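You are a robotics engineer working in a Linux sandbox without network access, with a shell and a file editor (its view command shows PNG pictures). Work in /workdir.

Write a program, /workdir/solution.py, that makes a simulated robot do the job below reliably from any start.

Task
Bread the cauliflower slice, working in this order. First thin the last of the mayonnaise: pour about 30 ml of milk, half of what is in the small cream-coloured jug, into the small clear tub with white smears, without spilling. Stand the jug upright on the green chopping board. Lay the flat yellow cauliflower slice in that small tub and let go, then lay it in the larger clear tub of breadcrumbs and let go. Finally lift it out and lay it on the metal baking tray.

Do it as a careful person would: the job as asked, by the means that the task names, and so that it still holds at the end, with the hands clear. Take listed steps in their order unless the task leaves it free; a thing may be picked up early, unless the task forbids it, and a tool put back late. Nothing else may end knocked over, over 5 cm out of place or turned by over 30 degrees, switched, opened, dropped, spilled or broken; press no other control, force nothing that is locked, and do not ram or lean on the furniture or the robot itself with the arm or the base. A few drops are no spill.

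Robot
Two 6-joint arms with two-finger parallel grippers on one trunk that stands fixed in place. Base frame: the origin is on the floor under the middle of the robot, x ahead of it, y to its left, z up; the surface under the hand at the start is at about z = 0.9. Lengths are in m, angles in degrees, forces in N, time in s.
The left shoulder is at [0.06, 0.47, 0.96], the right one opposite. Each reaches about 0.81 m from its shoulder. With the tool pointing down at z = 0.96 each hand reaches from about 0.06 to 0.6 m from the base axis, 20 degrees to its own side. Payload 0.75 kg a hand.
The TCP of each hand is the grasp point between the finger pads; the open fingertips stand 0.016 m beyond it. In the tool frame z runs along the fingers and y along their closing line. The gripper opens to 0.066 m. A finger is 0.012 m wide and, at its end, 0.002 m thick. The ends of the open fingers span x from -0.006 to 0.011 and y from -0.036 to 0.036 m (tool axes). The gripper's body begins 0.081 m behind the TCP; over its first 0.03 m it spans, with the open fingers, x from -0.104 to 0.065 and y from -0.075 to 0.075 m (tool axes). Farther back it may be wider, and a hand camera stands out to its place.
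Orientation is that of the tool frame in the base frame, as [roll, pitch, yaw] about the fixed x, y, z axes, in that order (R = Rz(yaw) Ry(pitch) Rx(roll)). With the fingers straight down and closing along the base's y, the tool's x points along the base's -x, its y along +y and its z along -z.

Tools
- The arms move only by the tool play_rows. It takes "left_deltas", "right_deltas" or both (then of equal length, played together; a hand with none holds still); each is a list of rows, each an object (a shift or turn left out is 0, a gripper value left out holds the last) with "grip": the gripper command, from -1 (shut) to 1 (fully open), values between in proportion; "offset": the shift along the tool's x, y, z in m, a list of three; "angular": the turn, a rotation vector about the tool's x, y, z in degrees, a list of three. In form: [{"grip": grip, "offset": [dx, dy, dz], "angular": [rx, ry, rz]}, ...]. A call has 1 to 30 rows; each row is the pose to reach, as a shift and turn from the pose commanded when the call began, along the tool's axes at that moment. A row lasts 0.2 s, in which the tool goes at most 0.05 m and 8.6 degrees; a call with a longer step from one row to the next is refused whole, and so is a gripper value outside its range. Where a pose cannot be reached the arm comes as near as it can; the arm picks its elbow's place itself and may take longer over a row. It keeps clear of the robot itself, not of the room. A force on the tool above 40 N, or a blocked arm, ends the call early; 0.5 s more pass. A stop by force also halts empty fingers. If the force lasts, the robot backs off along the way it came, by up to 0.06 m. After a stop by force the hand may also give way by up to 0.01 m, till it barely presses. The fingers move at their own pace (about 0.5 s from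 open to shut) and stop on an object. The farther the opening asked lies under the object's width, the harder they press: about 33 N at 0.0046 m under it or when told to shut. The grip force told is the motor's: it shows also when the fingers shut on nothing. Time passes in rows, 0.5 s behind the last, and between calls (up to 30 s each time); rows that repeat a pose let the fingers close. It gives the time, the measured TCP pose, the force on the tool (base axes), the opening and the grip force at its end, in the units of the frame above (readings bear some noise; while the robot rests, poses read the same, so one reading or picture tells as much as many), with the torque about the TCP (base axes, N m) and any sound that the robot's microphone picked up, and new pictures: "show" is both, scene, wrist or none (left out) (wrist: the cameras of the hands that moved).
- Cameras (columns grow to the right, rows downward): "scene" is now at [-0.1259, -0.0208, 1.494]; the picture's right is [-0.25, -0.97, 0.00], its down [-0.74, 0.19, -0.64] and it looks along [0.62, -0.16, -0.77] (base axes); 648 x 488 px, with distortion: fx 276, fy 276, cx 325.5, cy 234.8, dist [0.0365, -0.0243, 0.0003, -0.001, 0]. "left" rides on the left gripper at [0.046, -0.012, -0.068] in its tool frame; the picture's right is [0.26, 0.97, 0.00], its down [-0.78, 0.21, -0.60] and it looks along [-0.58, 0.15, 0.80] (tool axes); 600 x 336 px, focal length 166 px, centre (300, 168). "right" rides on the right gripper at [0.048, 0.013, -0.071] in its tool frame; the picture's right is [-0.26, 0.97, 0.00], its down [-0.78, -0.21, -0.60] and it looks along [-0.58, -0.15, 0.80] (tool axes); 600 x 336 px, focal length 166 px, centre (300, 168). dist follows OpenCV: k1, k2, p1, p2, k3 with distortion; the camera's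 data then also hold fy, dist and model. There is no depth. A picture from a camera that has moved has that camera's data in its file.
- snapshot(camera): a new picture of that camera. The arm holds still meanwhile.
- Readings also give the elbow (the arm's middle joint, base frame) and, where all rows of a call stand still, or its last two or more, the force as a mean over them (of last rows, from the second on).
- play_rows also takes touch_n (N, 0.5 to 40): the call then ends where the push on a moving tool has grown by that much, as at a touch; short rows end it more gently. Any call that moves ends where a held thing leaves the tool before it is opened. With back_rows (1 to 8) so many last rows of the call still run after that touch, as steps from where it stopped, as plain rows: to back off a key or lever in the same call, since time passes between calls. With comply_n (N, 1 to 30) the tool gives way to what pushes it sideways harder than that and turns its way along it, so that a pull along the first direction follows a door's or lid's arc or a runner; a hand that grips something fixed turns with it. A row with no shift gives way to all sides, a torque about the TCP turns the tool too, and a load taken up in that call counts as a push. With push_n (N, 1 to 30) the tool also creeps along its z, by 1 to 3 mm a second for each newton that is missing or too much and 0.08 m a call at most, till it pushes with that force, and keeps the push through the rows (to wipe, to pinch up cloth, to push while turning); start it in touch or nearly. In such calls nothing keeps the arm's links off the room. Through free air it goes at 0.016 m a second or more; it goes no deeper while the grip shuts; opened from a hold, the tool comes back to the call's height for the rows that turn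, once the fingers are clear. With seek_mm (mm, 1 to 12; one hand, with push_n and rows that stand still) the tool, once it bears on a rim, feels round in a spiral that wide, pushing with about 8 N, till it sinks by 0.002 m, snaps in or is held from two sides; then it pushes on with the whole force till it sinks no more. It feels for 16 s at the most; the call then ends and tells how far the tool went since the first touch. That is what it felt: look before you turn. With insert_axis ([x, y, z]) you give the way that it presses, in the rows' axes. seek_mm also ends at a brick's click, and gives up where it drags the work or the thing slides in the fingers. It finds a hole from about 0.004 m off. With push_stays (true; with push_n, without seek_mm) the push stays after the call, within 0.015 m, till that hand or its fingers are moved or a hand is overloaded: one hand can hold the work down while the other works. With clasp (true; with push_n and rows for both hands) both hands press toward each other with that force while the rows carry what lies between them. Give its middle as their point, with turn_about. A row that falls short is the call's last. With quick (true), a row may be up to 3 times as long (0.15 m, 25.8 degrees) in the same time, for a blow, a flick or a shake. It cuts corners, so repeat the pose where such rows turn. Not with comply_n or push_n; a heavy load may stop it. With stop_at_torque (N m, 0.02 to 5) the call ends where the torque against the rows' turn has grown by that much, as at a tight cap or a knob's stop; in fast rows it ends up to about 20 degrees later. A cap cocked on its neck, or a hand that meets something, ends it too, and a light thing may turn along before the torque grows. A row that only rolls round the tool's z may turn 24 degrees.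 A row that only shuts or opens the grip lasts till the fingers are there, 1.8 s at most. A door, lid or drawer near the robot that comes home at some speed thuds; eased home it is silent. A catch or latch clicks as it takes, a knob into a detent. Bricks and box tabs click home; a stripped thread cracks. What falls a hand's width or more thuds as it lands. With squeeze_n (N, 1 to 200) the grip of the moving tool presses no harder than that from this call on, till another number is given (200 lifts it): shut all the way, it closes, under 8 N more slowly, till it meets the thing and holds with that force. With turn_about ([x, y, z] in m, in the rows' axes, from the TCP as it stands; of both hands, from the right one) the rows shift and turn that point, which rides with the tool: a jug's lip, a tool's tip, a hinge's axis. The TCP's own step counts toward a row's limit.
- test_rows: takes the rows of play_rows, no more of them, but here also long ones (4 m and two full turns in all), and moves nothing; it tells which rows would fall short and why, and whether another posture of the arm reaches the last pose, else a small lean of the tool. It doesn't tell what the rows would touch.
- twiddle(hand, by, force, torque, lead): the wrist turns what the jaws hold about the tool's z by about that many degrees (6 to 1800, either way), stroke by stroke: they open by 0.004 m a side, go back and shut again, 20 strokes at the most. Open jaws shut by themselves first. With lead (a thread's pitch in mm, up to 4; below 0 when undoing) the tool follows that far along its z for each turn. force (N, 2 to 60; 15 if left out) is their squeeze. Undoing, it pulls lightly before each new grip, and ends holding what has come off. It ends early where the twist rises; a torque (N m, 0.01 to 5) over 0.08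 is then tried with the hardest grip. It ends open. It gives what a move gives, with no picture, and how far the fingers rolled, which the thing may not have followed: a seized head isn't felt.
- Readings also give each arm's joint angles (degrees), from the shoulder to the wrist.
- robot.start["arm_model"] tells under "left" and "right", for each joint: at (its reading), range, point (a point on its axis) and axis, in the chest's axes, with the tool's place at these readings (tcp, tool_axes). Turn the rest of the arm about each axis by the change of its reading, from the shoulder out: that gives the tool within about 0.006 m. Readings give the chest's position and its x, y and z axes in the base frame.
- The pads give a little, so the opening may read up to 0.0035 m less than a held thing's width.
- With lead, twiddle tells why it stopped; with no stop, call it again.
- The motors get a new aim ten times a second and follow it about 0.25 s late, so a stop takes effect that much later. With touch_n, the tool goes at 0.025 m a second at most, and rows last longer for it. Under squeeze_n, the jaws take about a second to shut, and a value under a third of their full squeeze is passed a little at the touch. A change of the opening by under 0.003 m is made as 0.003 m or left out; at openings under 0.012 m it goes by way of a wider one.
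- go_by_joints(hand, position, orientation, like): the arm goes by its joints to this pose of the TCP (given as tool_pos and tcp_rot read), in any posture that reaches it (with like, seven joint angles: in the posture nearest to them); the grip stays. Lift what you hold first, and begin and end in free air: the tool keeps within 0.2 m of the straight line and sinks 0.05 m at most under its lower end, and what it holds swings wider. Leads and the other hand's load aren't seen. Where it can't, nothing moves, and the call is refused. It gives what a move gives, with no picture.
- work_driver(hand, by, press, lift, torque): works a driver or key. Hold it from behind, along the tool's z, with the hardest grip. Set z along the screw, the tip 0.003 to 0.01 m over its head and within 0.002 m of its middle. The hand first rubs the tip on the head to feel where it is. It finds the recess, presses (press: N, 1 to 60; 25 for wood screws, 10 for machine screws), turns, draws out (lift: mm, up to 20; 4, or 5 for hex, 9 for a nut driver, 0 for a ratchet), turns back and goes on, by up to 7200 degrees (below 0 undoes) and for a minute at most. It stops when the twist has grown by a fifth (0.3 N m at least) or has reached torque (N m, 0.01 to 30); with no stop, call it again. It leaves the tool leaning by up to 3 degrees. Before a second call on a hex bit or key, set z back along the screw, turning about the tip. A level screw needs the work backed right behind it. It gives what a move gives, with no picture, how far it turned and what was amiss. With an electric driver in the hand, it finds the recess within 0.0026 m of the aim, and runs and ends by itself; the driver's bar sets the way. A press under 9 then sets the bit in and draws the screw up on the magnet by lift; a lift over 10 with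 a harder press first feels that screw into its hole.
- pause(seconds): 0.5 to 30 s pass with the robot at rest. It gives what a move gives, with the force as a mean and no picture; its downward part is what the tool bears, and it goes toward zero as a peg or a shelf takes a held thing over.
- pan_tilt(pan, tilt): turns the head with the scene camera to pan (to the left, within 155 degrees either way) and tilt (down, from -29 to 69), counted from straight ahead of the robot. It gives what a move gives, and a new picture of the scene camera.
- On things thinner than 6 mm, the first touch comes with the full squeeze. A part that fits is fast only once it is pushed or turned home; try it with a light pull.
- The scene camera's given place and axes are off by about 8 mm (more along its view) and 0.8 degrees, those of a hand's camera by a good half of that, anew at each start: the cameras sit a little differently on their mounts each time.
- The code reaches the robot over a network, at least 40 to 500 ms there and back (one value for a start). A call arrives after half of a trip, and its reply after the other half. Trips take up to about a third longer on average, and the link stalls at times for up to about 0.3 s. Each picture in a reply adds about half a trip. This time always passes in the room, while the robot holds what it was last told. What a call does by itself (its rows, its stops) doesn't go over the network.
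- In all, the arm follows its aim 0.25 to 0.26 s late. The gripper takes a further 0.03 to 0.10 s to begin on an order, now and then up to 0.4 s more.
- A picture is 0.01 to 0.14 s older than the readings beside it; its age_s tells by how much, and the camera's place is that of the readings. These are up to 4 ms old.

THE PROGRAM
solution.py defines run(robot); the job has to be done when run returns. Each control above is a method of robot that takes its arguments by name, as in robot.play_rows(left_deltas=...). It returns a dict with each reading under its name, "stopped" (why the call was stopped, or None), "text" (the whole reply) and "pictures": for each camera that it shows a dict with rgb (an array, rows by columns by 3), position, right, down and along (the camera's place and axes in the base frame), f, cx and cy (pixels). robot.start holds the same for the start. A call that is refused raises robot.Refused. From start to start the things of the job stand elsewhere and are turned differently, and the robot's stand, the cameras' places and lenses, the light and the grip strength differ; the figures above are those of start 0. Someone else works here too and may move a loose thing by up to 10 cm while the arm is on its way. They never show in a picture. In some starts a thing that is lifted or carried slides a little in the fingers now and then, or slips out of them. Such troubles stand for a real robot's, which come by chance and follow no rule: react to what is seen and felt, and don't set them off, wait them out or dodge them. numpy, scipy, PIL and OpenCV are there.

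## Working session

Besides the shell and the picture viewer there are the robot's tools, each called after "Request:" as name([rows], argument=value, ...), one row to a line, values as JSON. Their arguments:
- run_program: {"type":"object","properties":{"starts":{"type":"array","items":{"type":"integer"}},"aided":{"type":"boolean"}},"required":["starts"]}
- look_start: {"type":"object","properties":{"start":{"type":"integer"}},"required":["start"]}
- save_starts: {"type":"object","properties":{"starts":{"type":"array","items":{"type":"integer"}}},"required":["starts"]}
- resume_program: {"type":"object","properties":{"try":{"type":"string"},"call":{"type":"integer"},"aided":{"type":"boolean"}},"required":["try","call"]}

Start 0 reads:
clock: 0.0
left_tool_pos: [0.3006, 0.4705, 1.1586]
left_tcp_rot: [-180.0, -0.4, -180.0]
left_ft_force: [-0.3, -0.2, 1.0]
left_torque: [0.0, -0.04, -0.01]
left_opening: 0.066
left_grip_force: 0.0
left_joint angles: [-0.1, -19.3, 0.0, 90.8, 0.0, 108.9, -0.2]
left_elbow: [0.0171, 0.47, 1.2631]
right_tool_pos: [0.2891, -0.2058, 1.1475]
right_tcp_rot: [-179.6, -0.2, 180.0]
right_ft_force: [0.5, 0.5, -0.3]
right_torque: [0.04, 0.01, 0.01]
right_opening: 0.066
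right_grip_force: 0.1
right_joint angles: [49.1, 1.0, 0.0, 72.0, 0.0, 107.5, 49.1]
right_elbow: [0.1019, -0.421, 1.2589]
chest position: [0.0002, -0.0001, 0.96]
chest axes: [[1.0, -0.0002, 0.0], [0.0002, 1.0, 0.0], [0.0, 0.0, 1.0]]
head pan, tilt: [-14.4, 50.1]
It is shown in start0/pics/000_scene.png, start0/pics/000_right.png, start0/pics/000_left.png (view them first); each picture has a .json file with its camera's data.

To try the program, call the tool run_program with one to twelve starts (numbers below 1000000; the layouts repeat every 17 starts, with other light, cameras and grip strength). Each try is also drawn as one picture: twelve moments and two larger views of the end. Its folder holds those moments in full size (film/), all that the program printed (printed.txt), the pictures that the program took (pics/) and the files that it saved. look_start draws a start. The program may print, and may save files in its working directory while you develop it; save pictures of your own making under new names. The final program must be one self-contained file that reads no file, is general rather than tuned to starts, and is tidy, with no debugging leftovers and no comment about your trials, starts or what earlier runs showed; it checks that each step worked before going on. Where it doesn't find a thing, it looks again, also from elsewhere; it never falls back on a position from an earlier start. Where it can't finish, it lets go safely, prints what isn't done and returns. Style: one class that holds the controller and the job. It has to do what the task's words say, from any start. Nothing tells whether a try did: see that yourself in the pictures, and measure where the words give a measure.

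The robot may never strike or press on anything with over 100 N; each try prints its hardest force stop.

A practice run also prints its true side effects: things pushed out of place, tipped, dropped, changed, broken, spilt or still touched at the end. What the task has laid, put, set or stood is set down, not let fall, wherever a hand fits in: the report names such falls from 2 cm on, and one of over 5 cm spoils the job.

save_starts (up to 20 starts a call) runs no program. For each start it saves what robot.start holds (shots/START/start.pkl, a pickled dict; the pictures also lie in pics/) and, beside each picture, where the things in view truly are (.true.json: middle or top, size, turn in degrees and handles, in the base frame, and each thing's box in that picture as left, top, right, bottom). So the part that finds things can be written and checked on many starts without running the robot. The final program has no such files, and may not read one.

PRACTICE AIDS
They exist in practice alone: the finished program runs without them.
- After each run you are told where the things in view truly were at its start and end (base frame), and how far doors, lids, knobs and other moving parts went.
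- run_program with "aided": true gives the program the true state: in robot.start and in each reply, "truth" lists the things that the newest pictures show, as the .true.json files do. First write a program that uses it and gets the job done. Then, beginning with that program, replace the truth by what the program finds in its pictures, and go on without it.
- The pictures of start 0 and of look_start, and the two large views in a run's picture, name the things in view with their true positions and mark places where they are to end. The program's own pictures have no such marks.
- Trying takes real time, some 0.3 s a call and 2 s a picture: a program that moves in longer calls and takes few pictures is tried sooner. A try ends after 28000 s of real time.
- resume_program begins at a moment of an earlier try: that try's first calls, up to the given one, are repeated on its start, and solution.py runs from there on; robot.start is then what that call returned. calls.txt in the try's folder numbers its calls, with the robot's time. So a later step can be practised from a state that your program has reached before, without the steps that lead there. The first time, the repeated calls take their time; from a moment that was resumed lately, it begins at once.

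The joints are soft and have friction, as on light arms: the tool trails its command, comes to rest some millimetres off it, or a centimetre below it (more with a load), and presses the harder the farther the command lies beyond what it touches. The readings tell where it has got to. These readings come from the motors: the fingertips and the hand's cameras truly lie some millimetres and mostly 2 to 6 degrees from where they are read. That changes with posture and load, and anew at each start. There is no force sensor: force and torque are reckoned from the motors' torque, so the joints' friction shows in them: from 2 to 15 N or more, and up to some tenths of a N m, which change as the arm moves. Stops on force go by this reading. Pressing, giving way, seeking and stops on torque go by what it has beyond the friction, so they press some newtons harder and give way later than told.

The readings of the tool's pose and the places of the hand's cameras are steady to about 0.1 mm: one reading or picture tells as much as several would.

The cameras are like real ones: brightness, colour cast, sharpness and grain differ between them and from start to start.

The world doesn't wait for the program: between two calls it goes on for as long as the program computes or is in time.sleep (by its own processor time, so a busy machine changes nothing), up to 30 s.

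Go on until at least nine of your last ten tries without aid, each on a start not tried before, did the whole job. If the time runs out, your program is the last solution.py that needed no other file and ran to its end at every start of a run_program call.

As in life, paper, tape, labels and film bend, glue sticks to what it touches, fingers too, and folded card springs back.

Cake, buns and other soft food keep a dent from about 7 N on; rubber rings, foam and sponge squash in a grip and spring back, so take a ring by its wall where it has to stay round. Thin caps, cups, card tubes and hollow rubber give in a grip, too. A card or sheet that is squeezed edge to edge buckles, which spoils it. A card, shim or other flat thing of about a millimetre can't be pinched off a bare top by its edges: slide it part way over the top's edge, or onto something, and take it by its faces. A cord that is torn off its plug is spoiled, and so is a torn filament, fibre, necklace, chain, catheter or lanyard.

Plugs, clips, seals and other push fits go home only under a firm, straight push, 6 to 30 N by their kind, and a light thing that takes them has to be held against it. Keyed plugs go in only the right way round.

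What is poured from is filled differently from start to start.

```bash
cd /workdir; ls -laR . | head -50; for f in start0/pics/*.json; do echo $f; cat $f; echo; done; nproc; python3 -V; pip list 2>/dev/null
```

```text
.:
total 16
drwxr-xr-x  4 agent agent 4096 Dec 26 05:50 .
drwxr-xr-x 22 root  root  4096 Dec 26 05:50 ..
drwxr-xr-x  2 agent agent 4096 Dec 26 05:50 pics
drwxr-xr-x  3 agent agent 4096 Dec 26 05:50 start0

./pics:
total 8
drwxr-xr-x 2 agent agent 4096 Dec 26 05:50 .
drwxr-xr-x 4 agent agent 4096 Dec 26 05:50 ..

./start0:
total 12
drwxr-xr-x 3 agent agent 4096 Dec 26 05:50 .
drwxr-xr-x 4 agent agent 4096 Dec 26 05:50 ..
drwxr-xr-x 2 agent agent 4096 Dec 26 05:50 pics

./start0/pics:
total 1132
drwxr-xr-x 2 agent agent   4096 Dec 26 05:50 .
drwxr-xr-x 3 agent agent   4096 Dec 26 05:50 ..
-rw-r--r-- 1 agent agent    198 Jan  1  1970 000_left.json
-rw-r--r-- 1 agent agent 348376 Jan  1  1970 000_left.png
-rw-r--r-- 1 agent agent    200 Jan  1  1970 000_right.json
-rw-r--r-- 1 agent agent 339161 Jan  1  1970 000_right.png
-rw-r--r-- 1 agent agent    278 Jan  1  1970 000_scene.json
-rw-r--r-- 1 agent agent 444554 Jan  1  1970 000_scene.png
start0/pics/000_left.json
{"position": [0.2542, 0.4594, 1.2264], "right": [-0.2563, 0.9666, 0.0025], "down": [0.7797, 0.2053, 0.5915], "along": [0.5713, 0.1535, -0.8062], "f": 165.6, "cx": 300.0, "cy": 168.0, "age_s": 0.084}
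start0/pics/000_right.json
{"position": [0.2411, -0.193, 1.2186], "right": [0.2559, 0.9667, -0.0059], "down": [0.7779, -0.2023, 0.5949], "along": [0.5739, -0.1568, -0.8038], "f": 165.6, "cx": 300.0, "cy": 168.0, "age_s": 0.081}
start0/pics/000_scene.json
{"position": [-0.1259, -0.0208, 1.494], "right": [-0.2489, -0.9685, 0.0], "down": [-0.7425, 0.1908, -0.6421], "along": [0.6219, -0.1598, -0.7666], "f": 276.0, "cx": 325.5, "cy": 234.8, "fy": 276.0, "dist": [0.0365, -0.0243, 0.0003, -0.001, 0], "model": "radial", "age_s": 0.068}
2
Python 3.13.15
```

View /workdir/start0/pics/000_scene.png

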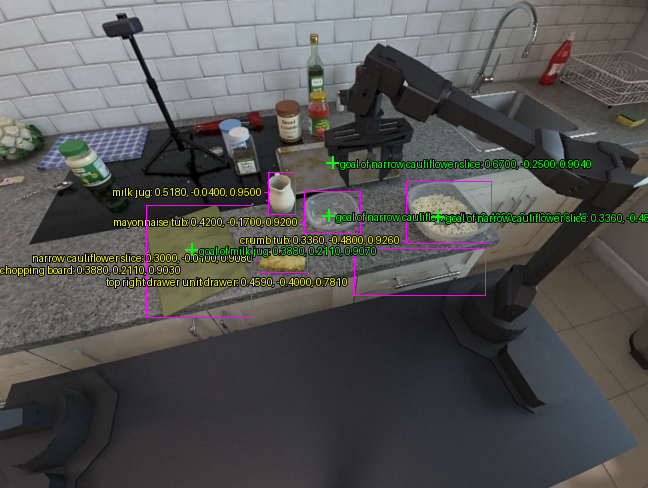

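View /workdir/start0/pics/000_right.png

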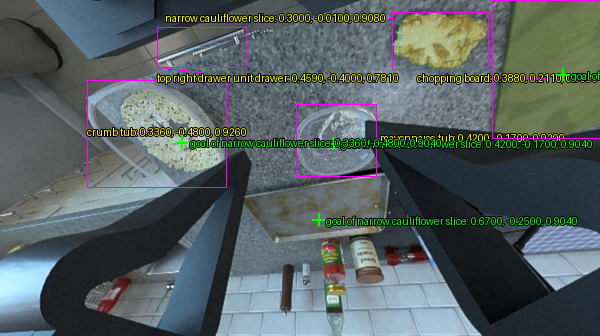

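View /workdir/start0/pics/000_left.png

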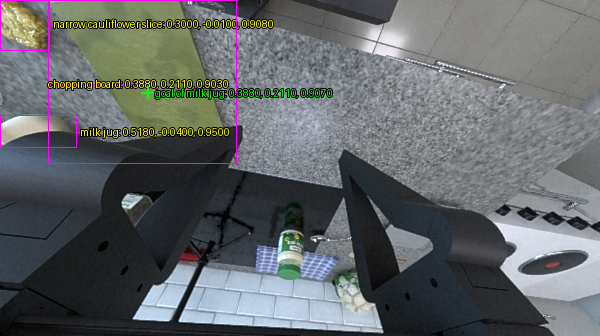

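Request:
save_starts(starts=[0,1,2,3,4,5,6,7,8,9,10,11,12,13,14,15,16,17,18,19])

```text
shots/0: start.pkl, pics/000_scene.true.json, pics/000_right.true.json, pics/000_left.true.json
shots/1: start.pkl, pics/000_scene.true.json, pics/000_right.true.json, pics/000_left.true.json
shots/2: start.pkl, pics/000_scene.true.json, pics/000_right.true.json, pics/000_left.true.json
shots/3: start.pkl, pics/000_scene.true.json, pics/000_right.true.json, pics/000_left.true.json
shots/4: start.pkl, pics/000_scene.true.json, pics/000_right.true.json, pics/000_left.true.json
shots/5: start.pkl, pics/000_scene.true.json, pics/000_right.true.json, pics/000_left.true.json
shots/6: start.pkl, pics/000_scene.true.json, pics/000_right.true.json, pics/000_left.true.json
shots/7: start.pkl, pics/000_scene.true.json, pics/000_right.true.json, pics/000_left.true.json
shots/8: start.pkl, pics/000_scene.true.json, pics/000_right.true.json, pics/000_left.true.json
shots/9: start.pkl, pics/000_scene.true.json, pics/000_right.true.json, pics/000_left.true.json
shots/10: start.pkl, pics/000_scene.true.json, pics/000_right.true.json, pics/000_left.true.json
shots/11: start.pkl, pics/000_scene.true.json, pics/000_right.true.json, pics/000_left.true.json
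shots/12: start.pkl, pics/000_scene.true.json, pics/000_right.true.json, pics/000_left.true.json
shots/13: start.pkl, pics/000_scene.true.json, pics/000_right.true.json, pics/000_left.true.json
shots/14: start.pkl, pics/000_scene.true.json, pics/000_right.true.json, pics/000_left.true.json
shots/15: start.pkl, pics/000_scene.true.json, pics/000_right.true.json, pics/000_left.true.json
shots/16: start.pkl, pics/000_scene.true.json, pics/000_right.true.json, pics/000_left.true.json
shots/17: start.pkl, pics/000_scene.true.json, pics/000_right.true.json, pics/000_left.true.json
shots/18: start.pkl, pics/000_scene.true.json, pics/000_right.true.json, pics/000_left.true.json
shots/19: start.pkl, pics/000_scene.true.json, pics/000_right.true.json, pics/000_left.true.json
```

```bash
cd /workdir; ls -R shots | head -40; python3 -c "
import numpy, scipy, cv2, PIL; print(numpy.__version__, scipy.__version__, cv2.__version__, PIL.__version__)
import pkgutil; print([m.name for m in pkgutil.iter_modules() if 'site-packages' in str(m.module_finder)])"; free -g; which gcc g++ cc
```

```text
shots:
0
1
10
11
12
13
14
15
16
17
18
19
2
3
4
5
6
7
8
9

shots/0:
pics
start.pkl

shots/0/pics:
000_left.json
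000_left.png
000_left.true.json
000_right.json
000_right.png
000_right.true.json
000_scene.json
000_scene.png
000_scene.true.json

shots/1:
pics
start.pkl
2.3.5 1.16.1 4.12.0 12.3.0
['OpenGL', 'PIL', 'absl', 'etils', 'fsspec', 'glfw', 'importlib_resources', 'mujoco', 'numpy', 'scipy', 'typing_extensions', 'zipp']
               total        used        free      shared  buff/cache   available
Mem:               3           0           3           0           0           3
Swap:              0           0           0which: no gcc in (/usr/local/sbin:/usr/local/bin:/usr/sbin:/usr/bin:/sbin:/bin)
which: no g++ in (/usr/local/sbin:/usr/local/bin:/usr/sbin:/usr/bin:/sbin:/bin)
which: no cc in (/usr/local/sbin:/usr/local/bin:/usr/sbin:/usr/bin:/sbin:/bin)
```

```bash
cd /workdir; for f in shots/0/pics/*.true.json; do echo $f; cat $f; echo; done; python3 -c "
import pickle, pprint
d=pickle.load(open('shots/0/start.pkl','rb'))
for k,v in d.items():
    if k=='pictures':
        for c,p in v.items(): print(c,{kk:(vv if kk!='rgb' else vv.shape) for kk,vv in p.items()})
    else: print(k, ':', pprint.pformat(v,width=200))
"
```

```text
shots/0/pics/000_left.true.json
{"time_s": 0.0, "things": [{"name": "milk jug", "centre": [0.518, -0.04, 0.95], "size": [0.115, 0.075, 0.1], "yaw": 0.0, "tilt": 0, "foot_top_z": [0.9, 1.0], "handles": [[0.571, -0.04, 0.964]], "box": [0, 115, 76, 147]}, {"name": "mayonnaise tub", "centre": [0.42, -0.17, 0.92], "size": [0.152, 0.149, 0.04], "yaw": -90.0, "tilt": 0, "foot_top_z": [0.9, 0.94]}, {"name": "chopping board", "top": [0.388, 0.211, 0.907], "size": [0.28, 0.18], "yaw": 16.0}, {"name": "narrow cauliflower slice", "centre": [0.3, -0.01, 0.908], "size": [0.119, 0.062, 0.016], "yaw": 67.0, "tilt": 0, "foot_top_z": [0.9, 0.916], "box": [0, 0, 49,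 50]}, {"name": "mayo tub", "top": [0.42, -0.17, 0.904], "size": [0.086, 0.084], "yaw": -90.0}, {"name": "crumb tub", "top": [0.336, -0.48, 0.904], "size": [0.122, 0.13], "yaw": -87.0}, {"name": "tray", "top": [0.67, -0.25, 0.904], "size": [0.355, 0.235], "yaw": -90.0}, {"name": "crumb tub", "centre": [0.336, -0.48, 0.926], "size": [0.202, 0.216, 0.052], "yaw": -87.0, "tilt": 0, "foot_top_z": [0.9, 0.952]}, {"name": "chopping board", "centre": [0.388, 0.211, 0.903], "size": [0.3, 0.2, 0.007], "yaw": 16.0, "tilt": 0, "foot_top_z": [0.9, 0.907], "box": [48, 0, 236, 163]}, {"name": "top right drawer unit drawer", "centre": [0.459, -0.4, 0.781], "handles": [[0.212, -0.4, 0.797]], "moves": "slides", "axis": [-1.0, 0.0, 0.0], "now": 0.0, "shut_open": [0.0, 0.475]}]}
shots/0/pics/000_right.true.json
{"time_s": 0.0, "things": [{"name": "milk jug", "centre": [0.518, -0.04, 0.95], "size": [0.115, 0.075, 0.1], "yaw": 0.0, "tilt": 0, "foot_top_z": [0.9, 1.0], "handles": [[0.571, -0.04, 0.964]]}, {"name": "mayonnaise tub", "centre": [0.42, -0.17, 0.92], "size": [0.152, 0.149, 0.04], "yaw": -90.0, "tilt": 0, "foot_top_z": [0.9, 0.94], "box": [296, 104, 376, 176]}, {"name": "chopping board", "top": [0.388, 0.211, 0.907], "size": [0.28, 0.18], "yaw": 16.0}, {"name": "narrow cauliflower slice", "centre": [0.3, -0.01, 0.908], "size": [0.119, 0.062, 0.016], "yaw": 67.0, "tilt": 0, "foot_top_z": [0.9, 0.916], "box": [392, 12, 488, 69]}, {"name": "mayo tub", "top": [0.42, -0.17, 0.904], "size": [0.086, 0.084], "yaw": -90.0}, {"name": "crumb tub", "top": [0.336, -0.48, 0.904], "size": [0.122, 0.13], "yaw": -87.0}, {"name": "tray", "top": [0.67, -0.25, 0.904], "size": [0.355, 0.235], "yaw": -90.0}, {"name": "crumb tub", "centre": [0.336, -0.48, 0.926], "size": [0.202, 0.216, 0.052], "yaw": -87.0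, "tilt": 0, "foot_top_z": [0.9, 0.952], "box": [87, 80, 226, 187]}, {"name": "chopping board", "centre": [0.388, 0.211, 0.903], "size": [0.3, 0.2, 0.007], "yaw": 16.0, "tilt": 0, "foot_top_z": [0.9, 0.907], "box": [492, 0, 600, 138]}, {"name": "top right drawer unit drawer", "centre": [0.459, -0.4, 0.781], "handles": [[0.212, -0.4, 0.797]], "moves": "slides", "axis": [-1.0, 0.0, 0.0], "now": 0.0, "shut_open": [0.0, 0.475], "box": [157, 27, 246, 67]}]}
shots/0/pics/000_scene.true.json
{"time_s": 0.0, "things": [{"name": "milk jug", "centre": [0.518, -0.04, 0.95], "size": [0.115, 0.075, 0.1], "yaw": 0.0, "tilt": 0, "foot_top_z": [0.9, 1.0], "handles": [[0.571, -0.04, 0.964]], "box": [268, 172, 295, 214]}, {"name": "mayonnaise tub", "centre": [0.42, -0.17, 0.92], "size": [0.152, 0.149, 0.04], "yaw": -90.0, "tilt": 0, "foot_top_z": [0.9, 0.94], "box": [304, 191, 360, 233]}, {"name": "chopping board", "top": [0.388, 0.211, 0.907], "size": [0.28, 0.18], "yaw": 16.0}, {"name": "narrow cauliflower slice", "centre": [0.3, -0.01, 0.908], "size": [0.119, 0.062, 0.016], "yaw": 67.0, "tilt": 0, "foot_top_z": [0.9, 0.916], "box": [259, 249, 307, 272]}, {"name": "mayo tub", "top": [0.42, -0.17, 0.904], "size": [0.086, 0.084], "yaw": -90.0}, {"name": "crumb tub", "top": [0.336, -0.48, 0.904], "size": [0.122, 0.13], "yaw": -87.0}, {"name": "tray", "top": [0.67, -0.25, 0.904], "size": [0.355, 0.235], "yaw": -90.0}, {"name": "crumb tub", "centre": [0.336, -0.48, 0.926], "size": [0.202, 0.216, 0.052], "yaw": -87.0, "tilt": 0, "foot_top_z": [0.9, 0.952], "box": [406, 181, 491, 243]}, {"name": "chopping board", "centre": [0.388, 0.211, 0.903], "size": [0.3, 0.2, 0.007], "yaw": 16.0, "tilt": 0, "foot_top_z": [0.9, 0.907], "box": [146, 205, 251, 317]}, {"name": "top right drawer unit drawer",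 "centre": [0.459, -0.4, 0.781], "handles": [[0.212, -0.4, 0.797]], "moves": "slides", "axis": [-1.0, 0.0, 0.0], "now": 0.0, "shut_open": [0.0, 0.475], "box": [354, 248, 485, 295]}]}
stopped : None
text : ('clock: 0.0\n'
 'left_tool_pos: [0.3006, 0.4705, 1.1586]\n'
 'left_tcp_rot: [-180.0, -0.4, -180.0]\n'
 'left_ft_force: [-0.3, -0.2, 1.0]\n'
 'left_torque: [0.0, -0.04, -0.01]\n'
 'left_opening: 0.066\n'
 'left_grip_force: 0.0\n'
 'left_joint angles: [-0.1, -19.3, 0.0, 90.8, 0.0, 108.9, -0.2]\n'
 'left_elbow: [0.0171, 0.47, 1.2631]\n'
 'right_tool_pos: [0.2891, -0.2058, 1.1475]\n'
 'right_tcp_rot: [-179.6, -0.2, 180.0]\n'
 'right_ft_force: [0.5, 0.5, -0.3]\n'
 'right_torque: [0.04, 0.01, 0.01]\n'
 'right_opening: 0.066\n'
 'right_grip_force: 0.1\n'
 'right_joint angles: [49.1, 1.0, 0.0, 72.0, 0.0, 107.5, 49.1]\n'
 'right_elbow: [0.1019, -0.421, 1.2589]\n'
 'chest position: [0.0002, -0.0001, 0.96]\n'
 'chest axes: [[1.0, -0.0002, 0.0], [0.0002, 1.0, 0.0], [0.0, 0.0, 1.0]]\n'
 'head pan, tilt: [-14.4, 50.1]')
clock : 0.0
left_tool_pos : [0.3006, 0.4705, 1.1586]
left_tcp_rot : [-180.0, -0.4, -180.0]
left_ft_force : [-0.3, -0.2, 1.0]
left_torque : [0.0, -0.04, -0.01]
left_opening : 0.066
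left_grip_force : 0.0
left_joint angles : [-0.1, -19.3, 0.0, 90.8, 0.0, 108.9, -0.2]
left_elbow : [0.0171, 0.47, 1.2631]
right_tool_pos : [0.2891, -0.2058, 1.1475]
right_tcp_rot : [-179.6, -0.2, 180.0]
right_ft_force : [0.5, 0.5, -0.3]
right_torque : [0.04, 0.01, 0.01]
right_opening : 0.066
right_grip_force : 0.1
right_joint angles : [49.1, 1.0, 0.0, 72.0, 0.0, 107.5, 49.1]
right_elbow : [0.1019, -0.421, 1.2589]
chest position : [0.0002, -0.0001, 0.96]
chest axes : [[1.0, -0.0002, 0.0], [0.0002, 1.0, 0.0], [0.0, 0.0, 1.0]]
head pan, tilt : [-14.4, 50.1]
scene {'position': array([-0.1259, -0.0208,  1.494 ]), 'right': array([-0.2489, -0.9685,  0.    ]), 'down': array([-0.7425,  0.1908, -0.6421]), 'along': array([ 0.6219, -0.1598, -0.7666]), 'f': 276.0, 'cx': 325.5, 'cy': 234.8, 'fy': 276.0, 'dist': array([ 0.0365, -0.0243,  0.0003, -0.001 ,  0.    ]), 'model': 'radial', 'age_s': 0.068, 'rgb': (488, 648, 3)}
right {'position': array([ 0.2411, -0.193 ,  1.2186]), 'right': array([ 0.2559,  0.9667, -0.0059]), 'down': array([ 0.7779, -0.2023,  0.5949]), 'along': array([ 0.5739, -0.1568, -0.8038]), 'f': 165.6, 'cx': 300.0, 'cy': 168.0, 'age_s': 0.081, 'rgb': (336, 600, 3)}
left {'position': array([0.2542, 0.4594, 1.2264]), 'right': array([-0.2563,  0.9666,  0.0025]), 'down': array([0.7797, 0.2053, 0.5915]), 'along': array([ 0.5713,  0.1535, -0.8062]), 'f': 165.6, 'cx': 300.0, 'cy': 168.0, 'age_s': 0.084, 'rgb': (336, 600, 3)}
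arm_model : {'left': {'at': [-0.12, -19.27, 0.0, 90.76, 0.03, 108.93, -0.17],
          'axis': [[0.0, 0.0, -1.0], [-0.0022, 1.0, 0.0], [0.0, 0.0, 0.0], [-0.0022, 1.0, 0.0], [-0.9483, -0.0021, -0.3175], [-0.002, 1.0, -0.0005], [0.0072, 0.0005, 1.0]],
          'point': [[0.06, 0.47, -0.0481], [0.06, 0.47, 0.0], [0.06, 0.47, 0.0], [0.0172, 0.4699, 0.3028], [0.2068, 0.4703, 0.3663], [0.3017, 0.4705, 0.3981], [0.3009, 0.4705, 0.2934]],
          'range': [[-175.0, 175.0], [-104.0, 70.0], [0.0, 0.0], [2.0, 178.0], [-175.0, 175.0], [-105.0, 126.0], [-175.0, 175.0]],
          'slides': [False, False, False, False, False, False, False],
          'tcp': [0.3003, 0.4704, 0.1984],
          'tool_axes': [[-1.0, 0.0001, 0.0064], [0.0001, 1.0, -0.0005], [-0.0064, -0.0005, -1.0]]},
 'right': {'at': [49.14, 0.96, 0.0, 71.96, -0.04, 107.52, 49.09],
           'axis': [[0.0, 0.0, 1.0], [-0.7563, 0.6542, 0.0], [0.0, 0.0, 0.0], [-0.7563, 0.6542, 0.0], [0.6253, 0.723, 0.2938], [-0.7562, 0.6543, -0.0007], [-0.0044, -0.0062, -1.0]],
           'point': [[0.06, -0.47, -0.048], [0.06, -0.47, 0.0], [0.06, -0.47, 0.0], [0.1022, -0.4212, 0.299], [0.2273, -0.2766, 0.3577], [0.2898, -0.2043, 0.3871], [0.2894, -0.2049, 0.2824]],
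           'range': [[-175.0, 175.0], [-104.0, 70.0], [0.0, 0.0], [2.0, 178.0], [-175.0, 175.0], [-105.0, 126.0], [-175.0, 175.0]],
           'slides': [False, False, False, False, False, False, False],
           'tcp': [0.289, -0.2055, 0.1874],
           'tool_axes': [[-1.0, 0.0001, 0.0036], [0.0001, 1.0, -0.0062], [-0.0036, -0.0062, -1.0]]}}
```

```bash
cd /workdir; mkdir -p v; python3 -c "
from PIL import Image
import numpy as np
for g in range(3):
    W=Image.new('RGB',(648*3,350*2))
    for i in range(6):
        s=g*6+i
        im=Image.open(f'shots/{s}/pics/000_scene.png').crop((0,20,648,370))
        W.paste(im,((i%3)*648,(i//3)*350))
    W.save(f'v/m{g}.png')
im=Image.open('shots/0/pics/000_scene.png').crop((130,100,510,330)).resize((1520,920),Image.BICUBIC); im.save('v/a.png')
"
```

```text
(no output)
```

View /workdir/v/a.png

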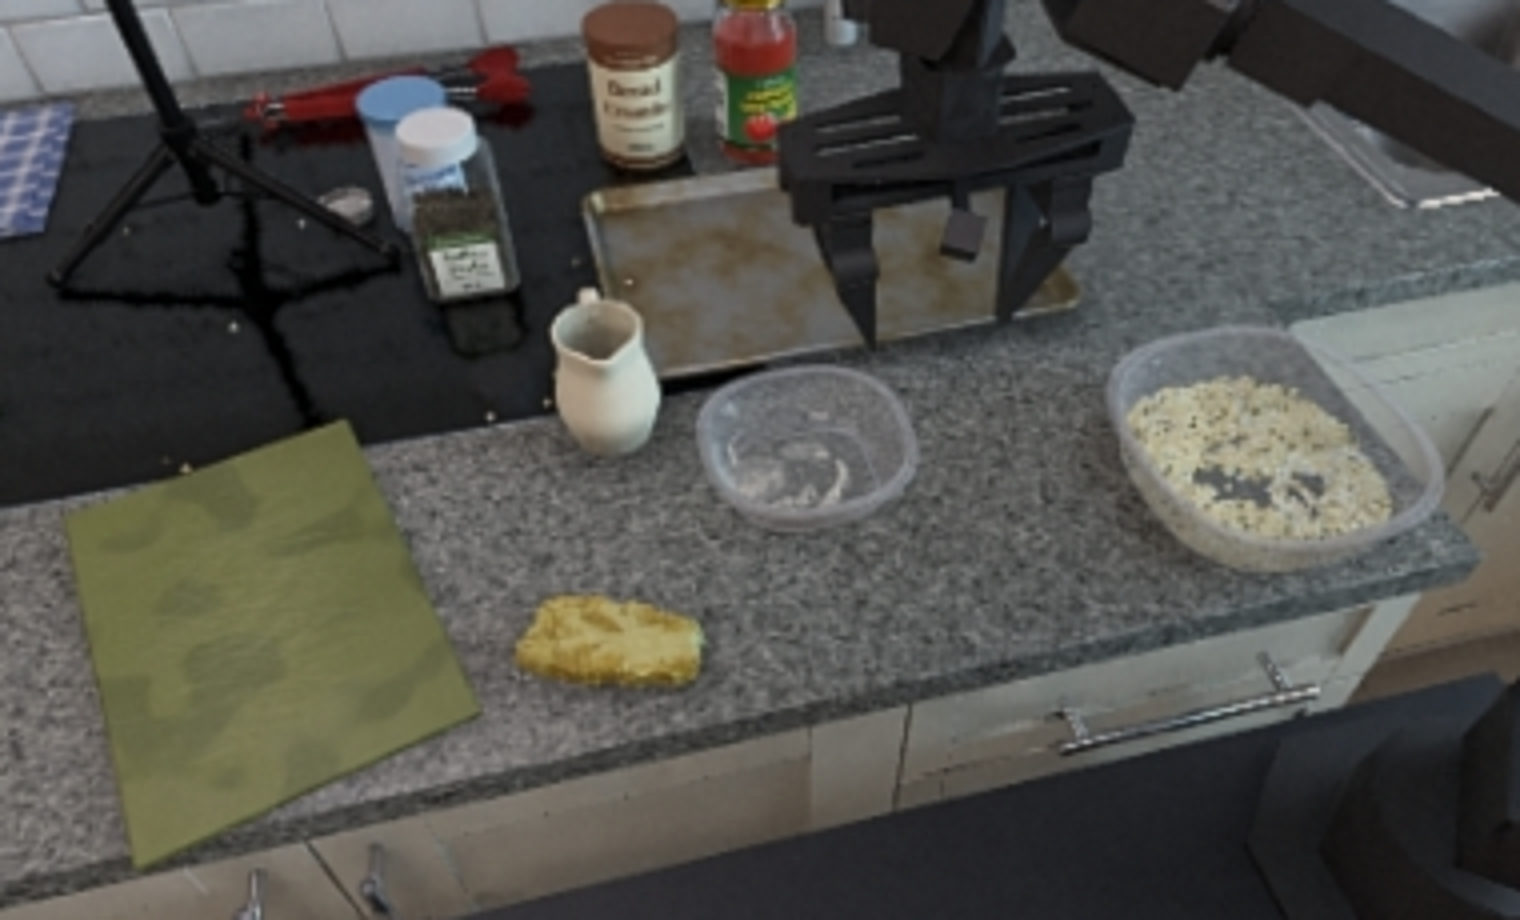

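View /workdir/v/m0.png

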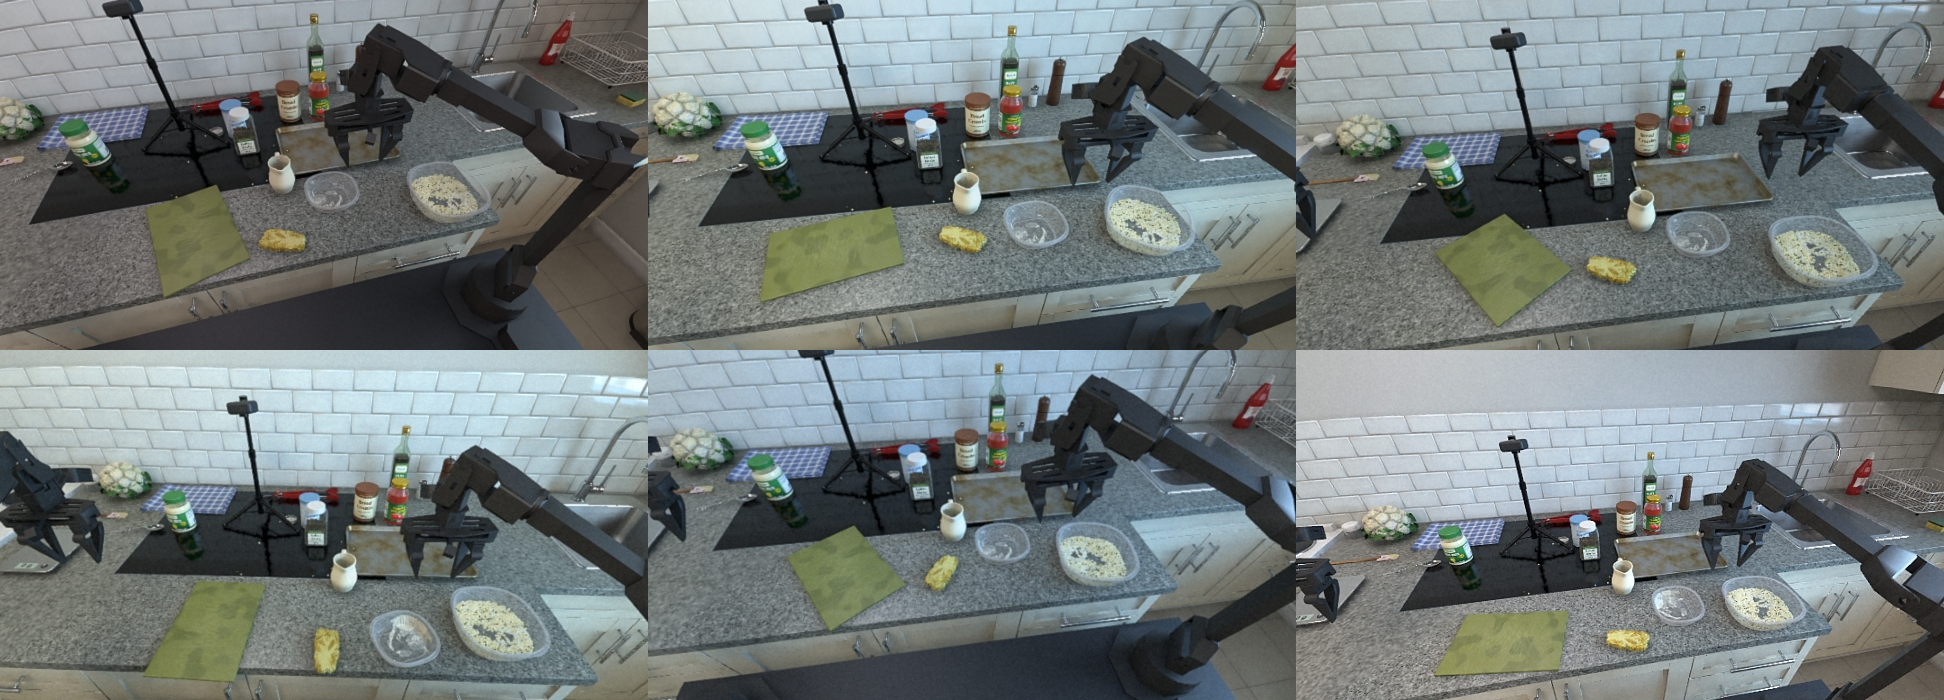

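View /workdir/v/m1.png

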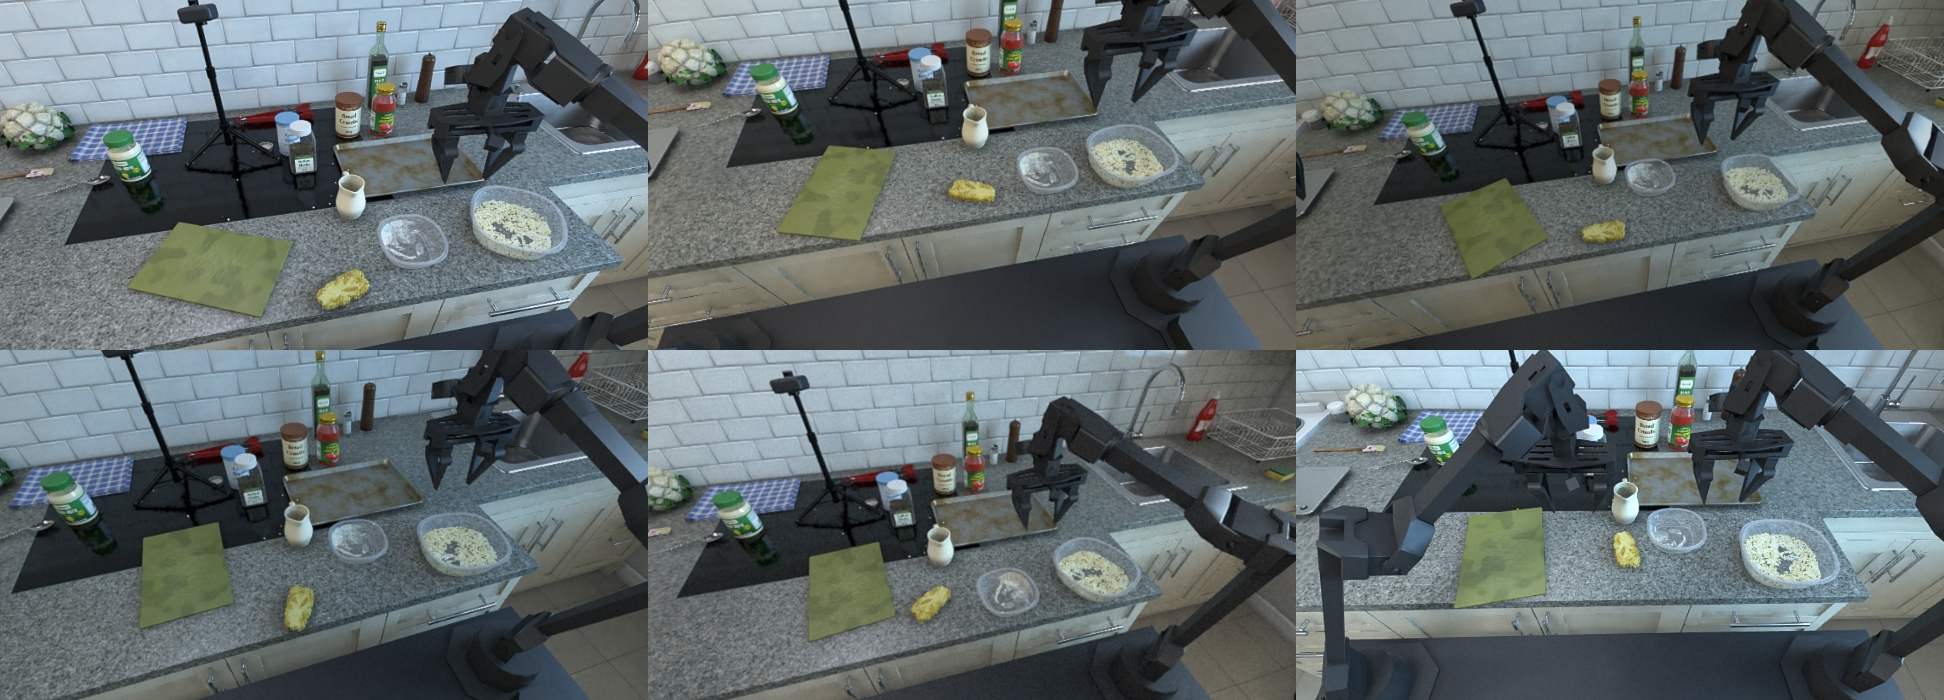

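```bash
cd /workdir; cat > tr.py <<'E'
import json,pickle,sys
for s in map(int,sys.argv[1:]):
    d=pickle.load(open(f'shots/{s}/start.pkl','rb'))
    T=json.load(open(f'shots/{s}/pics/000_scene.true.json'))['things']
    print(s,'R',d['right_tool_pos'],'L',d['left_tool_pos'],d['head pan, tilt'],d['chest position'], d['pictures']['scene']['f'],d['pictures']['right']['f'])
    for t in T:
        if 'drawer' in t['name']: continue
        if 'top' in t and t['name']!='tray': continue
        print('    ',t['name'][:14].ljust(14),t.get('centre',t.get('top')),t.get('size'),t.get('yaw'),t.get('handles',''))
E
python3 tr.py $(seq 0 19)
```

```text
0 R [0.2891, -0.2058, 1.1475] L [0.3006, 0.4705, 1.1586] [-14.4, 50.1] [0.0002, -0.0001, 0.96] 276.0 165.6
     milk jug       [0.518, -0.04, 0.95] [0.115, 0.075, 0.1] 0.0 [[0.571, -0.04, 0.964]]
     mayonnaise tub [0.42, -0.17, 0.92] [0.152, 0.149, 0.04] -90.0 
     narrow caulifl [0.3, -0.01, 0.908] [0.119, 0.062, 0.016] 67.0 
     tray           [0.67, -0.25, 0.904] [0.355, 0.235] -90.0 
     crumb tub      [0.336, -0.48, 0.926] [0.202, 0.216, 0.052] -87.0 
     chopping board [0.388, 0.211, 0.903] [0.3, 0.2, 0.007] 16.0 
1 R [0.297, -0.2954, 1.1477] L [0.3008, 0.4702, 1.1584] [-8.5, 44.7] [0.0003, 0.0, 0.9599] 314.2 165.6
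     milk jug       [0.518, -0.09, 0.95] [0.115, 0.075, 0.1] 0.0 [[0.571, -0.09, 0.964]]
     mayonnaise tub [0.388, -0.246, 0.92] [0.152, 0.149, 0.04] -84.0 
     narrow caulifl [0.386, -0.063, 0.908] [0.119, 0.062, 0.016] -120.0 
     tray           [0.67, -0.3, 0.904] [0.355, 0.235] -90.0 
     crumb tub      [0.362, -0.522, 0.926] [0.202, 0.216, 0.052] -123.0 
     chopping board [0.404, 0.243, 0.903] [0.3, 0.2, 0.007] -79.0 
     baking tray    [0.67, -0.3, 0.909] [0.39, 0.27, 0.018] -90.0 
2 R [0.3634, -0.4025, 1.1474] L [0.3004, 0.4702, 1.158] [-7.3, 42.8] [-0.0, -0.0002, 0.9602] 315.6 165.6
     milk jug       [0.518, -0.14, 0.95] [0.115, 0.075, 0.1] 0.0 [[0.571, -0.14, 0.964]]
     mayonnaise tub [0.42, -0.27, 0.92] [0.152, 0.149, 0.04] -90.0 
     narrow caulifl [0.354, -0.041, 0.908] [0.119, 0.062, 0.016] -116.0 
     tray           [0.67, -0.35, 0.904] [0.355, 0.235] -90.0 
     crumb tub      [0.323, -0.532, 0.926] [0.202, 0.216, 0.052] 1.0 
     chopping board [0.42, 0.222, 0.903] [0.3, 0.2, 0.007] -140.0 
     baking tray    [0.67, -0.35, 0.909] [0.39, 0.27, 0.018] -90.0 
     kitchen scale  [0.534, 0.755, 0.919] None None [[0.534, 0.755, 0.921]]
3 R [0.2958, -0.1952, 1.1462] L [0.3005, 0.4702, 1.1583] [2.6, 40.0] [-0.0, 0.0002, 0.9599] 294.9 165.6
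     milk jug       [0.518, -0.04, 0.95] [0.115, 0.075, 0.1] 0.0 [[0.571, -0.04, 0.964]]
     mayonnaise tub [0.301, -0.177, 0.92] [0.152, 0.149, 0.04] 111.0 
     narrow caulifl [0.278, 0.003, 0.908] [0.119, 0.062, 0.016] -2.0 
     tray           [0.67, -0.25, 0.904] [0.355, 0.235] -90.0 
     chopping board [0.348, 0.293, 0.903] [0.3, 0.2, 0.007] 178.0 
     crumb tub      [0.354, -0.407, 0.926] [0.202, 0.216, 0.052] -88.0 
     baking tray    [0.67, -0.25, 0.909] [0.39, 0.27, 0.018] -90.0 
4 R [0.2689, -0.2298, 1.1471] L [0.3009, 0.4696, 1.1582] [-8.1, 50.1] [-0.0, -0.0, 0.9602] 276.3 165.6
     milk jug       [0.518, -0.04, 0.95] [0.115, 0.075, 0.1] 0.0 [[0.571, -0.04, 0.964]]
     mayonnaise tub [0.42, -0.17, 0.92] [0.152, 0.149, 0.04] -90.0 
     narrow caulifl [0.356, 0.004, 0.908] [0.119, 0.062, 0.016] 146.0 
     tray           [0.67, -0.25, 0.904] [0.355, 0.235] -90.0 
     crumb tub      [0.343, -0.407, 0.926] [0.202, 0.216, 0.052] 80.0 
     chopping board [0.401, 0.266, 0.903] [0.3, 0.2, 0.007] 33.0 
5 R [0.3291, -0.3359, 1.1473] L [0.3005, 0.4701, 1.1576] [-10.2, 36.5] [-0.0002, 0.0001, 0.96] 274.7 165.6
     milk jug       [0.568, -0.14, 0.95] [0.115, 0.075, 0.1] 0.0 [[0.621, -0.14, 0.964]]
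     mayonnaise tub [0.419, -0.281, 0.92] [0.152, 0.149, 0.04] 177.0 
     narrow caulifl [0.338, -0.113, 0.908] [0.119, 0.062, 0.016] -108.0 
     tray           [0.72, -0.35, 0.904] [0.355, 0.235] -90.0 
     crumb tub      [0.383, -0.527, 0.926] [0.202, 0.216, 0.052] -1.0 
     chopping board [0.403, 0.205, 0.903] [0.3, 0.2, 0.007] 82.0 
6 R [0.277, -0.3143, 1.1772] L [0.3006, 0.4697, 1.1743] [-11.2, 43.9] [-0.0001, 0.0, 0.9601] 333.6 165.6
     milk jug       [0.518, -0.19, 0.95] [0.115, 0.075, 0.1] 0.0 [[0.571, -0.19, 0.964]]
     mayonnaise tub [0.353, -0.295, 0.92] [0.152, 0.149, 0.04] 177.0 
     narrow caulifl [0.271, -0.118, 0.908] [0.119, 0.062, 0.016] -70.0 
     tray           [0.67, -0.4, 0.904] [0.355, 0.235] -90.0 
     crumb tub      [0.36, -0.551, 0.926] [0.202, 0.216, 0.052] -121.0 
     chopping board [0.397, 0.147, 0.903] [0.3, 0.2, 0.007] 65.0 
7 R [0.2687, -0.3212, 1.202] L [0.3003, 0.4706, 1.1587] [-10.0, 53.5] [0.0, -0.0002, 0.96] 295.3 165.6
     milk jug       [0.568, -0.14, 0.95] [0.115, 0.075, 0.1] 0.0 [[0.621, -0.14, 0.964]]
     mayonnaise tub [0.376, -0.294, 0.92] [0.152, 0.149, 0.04] 179.0 
     narrow caulifl [0.36, -0.097, 0.908] [0.119, 0.062, 0.016] 66.0 
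     tray           [0.72, -0.35, 0.904] [0.355, 0.235] -90.0 
     crumb tub      [0.381, -0.521, 0.926] [0.202, 0.216, 0.052] 9.0 
     chopping board [0.441, 0.23, 0.903] [0.3, 0.2, 0.007] 162.0 
8 R [0.3009, -0.292, 1.1907] L [0.3004, 0.4697, 1.1884] [-11.3, 48.0] [0.0, -0.0001, 0.9601] 276.2 165.6
     milk jug       [0.568, -0.09, 0.95] [0.115, 0.075, 0.1] 0.0 [[0.621, -0.09, 0.964]]
     mayonnaise tub [0.496, -0.221, 0.92] [0.152, 0.149, 0.04] -180.0 
     narrow caulifl [0.33, -0.052, 0.908] [0.119, 0.062, 0.016] -93.0 
     tray           [0.72, -0.3, 0.904] [0.355, 0.235] -90.0 
     crumb tub      [0.402, -0.524, 0.926] [0.202, 0.216, 0.052] -94.0 
     chopping board [0.438, 0.248, 0.903] [0.3, 0.2, 0.007] -155.0 
9 R [0.2865, -0.3947, 1.1803] L [0.3007, 0.4703, 1.1776] [-18.0, 48.3] [-0.0001, 0.0001, 0.9601] 314.4 165.6
     milk jug       [0.518, -0.14, 0.95] [0.115, 0.075, 0.1] 0.0 [[0.571, -0.14, 0.964]]
     mayonnaise tub [0.424, -0.279, 0.92] [0.152, 0.149, 0.04] 173.0 
     narrow caulifl [0.283, -0.084, 0.908] [0.119, 0.062, 0.016] -25.0 
     tray           [0.67, -0.35, 0.904] [0.355, 0.235] -90.0 
     crumb tub      [0.332, -0.525, 0.926] [0.202, 0.216, 0.052] 173.0 
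10 R [0.3135, -0.2779, 1.1475] L [0.3004, 0.4703, 1.1575] [-14.8, 44.6] [0.0, -0.0001, 0.96] 289.0 165.6
     milk jug       [0.518, -0.09, 0.95] [0.115, 0.075, 0.1] 0.0 [[0.571, -0.09, 0.964]]
     mayonnaise tub [0.313, -0.229, 0.92] [0.152, 0.149, 0.04] 95.0 
     narrow caulifl [0.344, -0.036, 0.908] [0.119, 0.062, 0.016] 127.0 
     tray           [0.67, -0.3, 0.904] [0.355, 0.235] -90.0 
     crumb tub      [0.329, -0.487, 0.926] [0.202, 0.216, 0.052] 114.0 
     chopping board [0.466, 0.17, 0.903] [0.3, 0.2, 0.007] 6.0 
     baking tray    [0.67, -0.3, 0.909] [0.39, 0.27, 0.018] -90.0 
11 R [0.2945, -0.1973, 1.1469] L [0.2828, 0.0671, 1.1457] [-1.4, 52.1] [0.0001, -0.0, 0.96] 293.4 165.6
     milk jug       [0.518, -0.04, 0.95] [0.115, 0.075, 0.1] 0.0 [[0.571, -0.04, 0.964]]
     mayonnaise tub [0.42, -0.17, 0.92] [0.152, 0.149, 0.04] -90.0 
     narrow caulifl [0.375, -0.038, 0.908] [0.119, 0.062, 0.016] -171.0 
     tray           [0.67, -0.25, 0.904] [0.355, 0.235] -90.0 
     crumb tub      [0.333, -0.421, 0.926] [0.202, 0.216, 0.052] -2.0 
     chopping board [0.378, 0.273, 0.903] [0.3, 0.2, 0.007] 10.0 
12 R [0.2311, -0.269, 1.1978] L [0.3001, 0.4697, 1.1579] [-8.4, 38.7] [0.0, -0.0001, 0.96] 274.2 165.6
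     milk jug       [0.518, -0.14, 0.95] [0.115, 0.075, 0.1] 0.0 [[0.571, -0.14, 0.964]]
     mayonnaise tub [0.419, -0.282, 0.92] [0.152, 0.149, 0.04] -179.0 
     narrow caulifl [0.338, -0.126, 0.908] [0.119, 0.062, 0.016] -91.0 
     tray           [0.67, -0.35, 0.904] [0.355, 0.235] -90.0 
     chopping board [0.358, 0.176, 0.903] [0.3, 0.2, 0.007] 154.0 
     crumb tub      [0.322, -0.57, 0.926] [0.202, 0.216, 0.052] 92.0 
     kitchen scale  [0.534, 0.755, 0.919] None None [[0.534, 0.755, 0.921]]
13 R [0.2745, -0.2238, 1.1469] L [0.3006, 0.4695, 1.1581] [-9.8, 51.2] [0.0, 0.0001, 0.9601] 275.3 165.6
     milk jug       [0.518, -0.04, 0.95] [0.115, 0.075, 0.1] 0.0 [[0.571, -0.04, 0.964]]
     mayonnaise tub [0.405, -0.182, 0.92] [0.152, 0.149, 0.04] -4.0 
     narrow caulifl [0.39, -0.009, 0.908] [0.119, 0.062, 0.016] -106.0 
     tray           [0.67, -0.25, 0.904] [0.355, 0.235] -90.0 
     chopping board [0.358, 0.309, 0.903] [0.3, 0.2, 0.007] -176.0 
     crumb tub      [0.342, -0.428, 0.926] [0.202, 0.216, 0.052] 54.0 
14 R [0.2971, -0.1933, 1.1701] L [0.3004, 0.4704, 1.1656] [-9.6, 48.8] [-0.0, 0.0, 0.96] 338.9 165.6
     milk jug       [0.518, -0.04, 0.95] [0.115, 0.075, 0.1] 0.0 [[0.571, -0.04, 0.964]]
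     mayonnaise tub [0.42, -0.17, 0.92] [0.152, 0.149, 0.04] -90.0 
     narrow caulifl [0.311, -0.012, 0.908] [0.119, 0.062, 0.016] -153.0 
     tray           [0.67, -0.25, 0.904] [0.355, 0.235] -90.0 
     crumb tub      [0.35, -0.386, 0.926] [0.202, 0.216, 0.052] -74.0 
     chopping board [0.464, 0.231, 0.903] [0.3, 0.2, 0.007] 8.0 
15 R [0.3144, -0.2761, 1.1469] L [0.3001, 0.4703, 1.1578] [-4.8, 44.1] [-0.0001, -0.0, 0.9601] 272.3 165.6
     milk jug       [0.518, -0.04, 0.95] [0.115, 0.075, 0.1] 0.0 [[0.571, -0.04, 0.964]]
     mayonnaise tub [0.421, -0.179, 0.92] [0.152, 0.149, 0.04] 171.0 
     narrow caulifl [0.283, 0.017, 0.908] [0.119, 0.062, 0.016] 148.0 
     tray           [0.67, -0.25, 0.904] [0.355, 0.235] -90.0 
     chopping board [0.373, 0.325, 0.903] [0.3, 0.2, 0.007] -164.0 
     crumb tub      [0.373, -0.466, 0.926] [0.202, 0.216, 0.052] 91.0 
     baking tray    [0.67, -0.25, 0.909] [0.39, 0.27, 0.018] -90.0 
16 R [0.2728, -0.2261, 1.1468] L [0.3005, 0.4696, 1.1581] [-9.4, 44.4] [0.0001, 0.0002, 0.9599] 314.5 165.6
     milk jug       [0.518, -0.09, 0.95] [0.115, 0.075, 0.1] 0.0 [[0.571, -0.09, 0.964]]
     mayonnaise tub [0.376, -0.236, 0.92] [0.152, 0.149, 0.04] -10.0 
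     narrow caulifl [0.388, -0.055, 0.908] [0.119, 0.062, 0.016] -74.0 
     tray           [0.67, -0.3, 0.904] [0.355, 0.235] -90.0 
     chopping board [0.403, 0.25, 0.903] [0.3, 0.2, 0.007] 99.0 
     crumb tub      [0.354, -0.568, 0.926] [0.202, 0.216, 0.052] -91.0 
17 R [0.3102, -0.2811, 1.1477] L [0.3005, 0.4705, 1.1584] [-13.5, 47.5] [0.0, 0.0001, 0.96] 286.6 165.6
     milk jug       [0.518, -0.04, 0.95] [0.115, 0.075, 0.1] 0.0 [[0.571, -0.04, 0.964]]
     mayonnaise tub [0.42, -0.17, 0.92] [0.152, 0.149, 0.04] -90.0 
     narrow caulifl [0.3, -0.01, 0.908] [0.119, 0.062, 0.016] 67.0 
     tray           [0.67, -0.25, 0.904] [0.355, 0.235] -90.0 
     crumb tub      [0.336, -0.48, 0.926] [0.202, 0.216, 0.052] -87.0 
     chopping board [0.388, 0.211, 0.903] [0.3, 0.2, 0.007] 16.0 
     baking tray    [0.67, -0.25, 0.909] [0.39, 0.27, 0.018] -90.0 
18 R [0.3156, -0.2758, 1.171] L [0.3008, 0.4704, 1.1679] [-7.1, 45.3] [0.0001, 0.0, 0.9599] 334.6 165.6
     milk jug       [0.518, -0.09, 0.95] [0.115, 0.075, 0.1] 0.0 [[0.571, -0.09, 0.964]]
     mayonnaise tub [0.388, -0.246, 0.92] [0.152, 0.149, 0.04] -84.0 
     narrow caulifl [0.386, -0.063, 0.908] [0.119, 0.062, 0.016] -120.0 
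     tray           [0.67, -0.3, 0.904] [0.355, 0.235] -90.0 
     crumb tub      [0.362, -0.522, 0.926] [0.202, 0.216, 0.052] -123.0 
     chopping board [0.404, 0.243, 0.903] [0.3, 0.2, 0.007] -79.0 
     baking tray    [0.67, -0.3, 0.909] [0.39, 0.27, 0.018] -90.0 
19 R [0.2652, -0.3237, 1.1906] L [0.3008, 0.4703, 1.1864] [-5.7, 48.5] [0.0001, -0.0, 0.96] 275.0 165.6
     milk jug       [0.518, -0.14, 0.95] [0.115, 0.075, 0.1] 0.0 [[0.571, -0.14, 0.964]]
     mayonnaise tub [0.42, -0.27, 0.92] [0.152, 0.149, 0.04] -90.0 
     narrow caulifl [0.354, -0.041, 0.908] [0.119, 0.062, 0.016] -116.0 
     tray           [0.67, -0.35, 0.904] [0.355, 0.235] -90.0 
     crumb tub      [0.323, -0.532, 0.926] [0.202, 0.216, 0.052] 1.0 
     chopping board [0.42, 0.222, 0.903] [0.3, 0.2, 0.007] -140.0 
```

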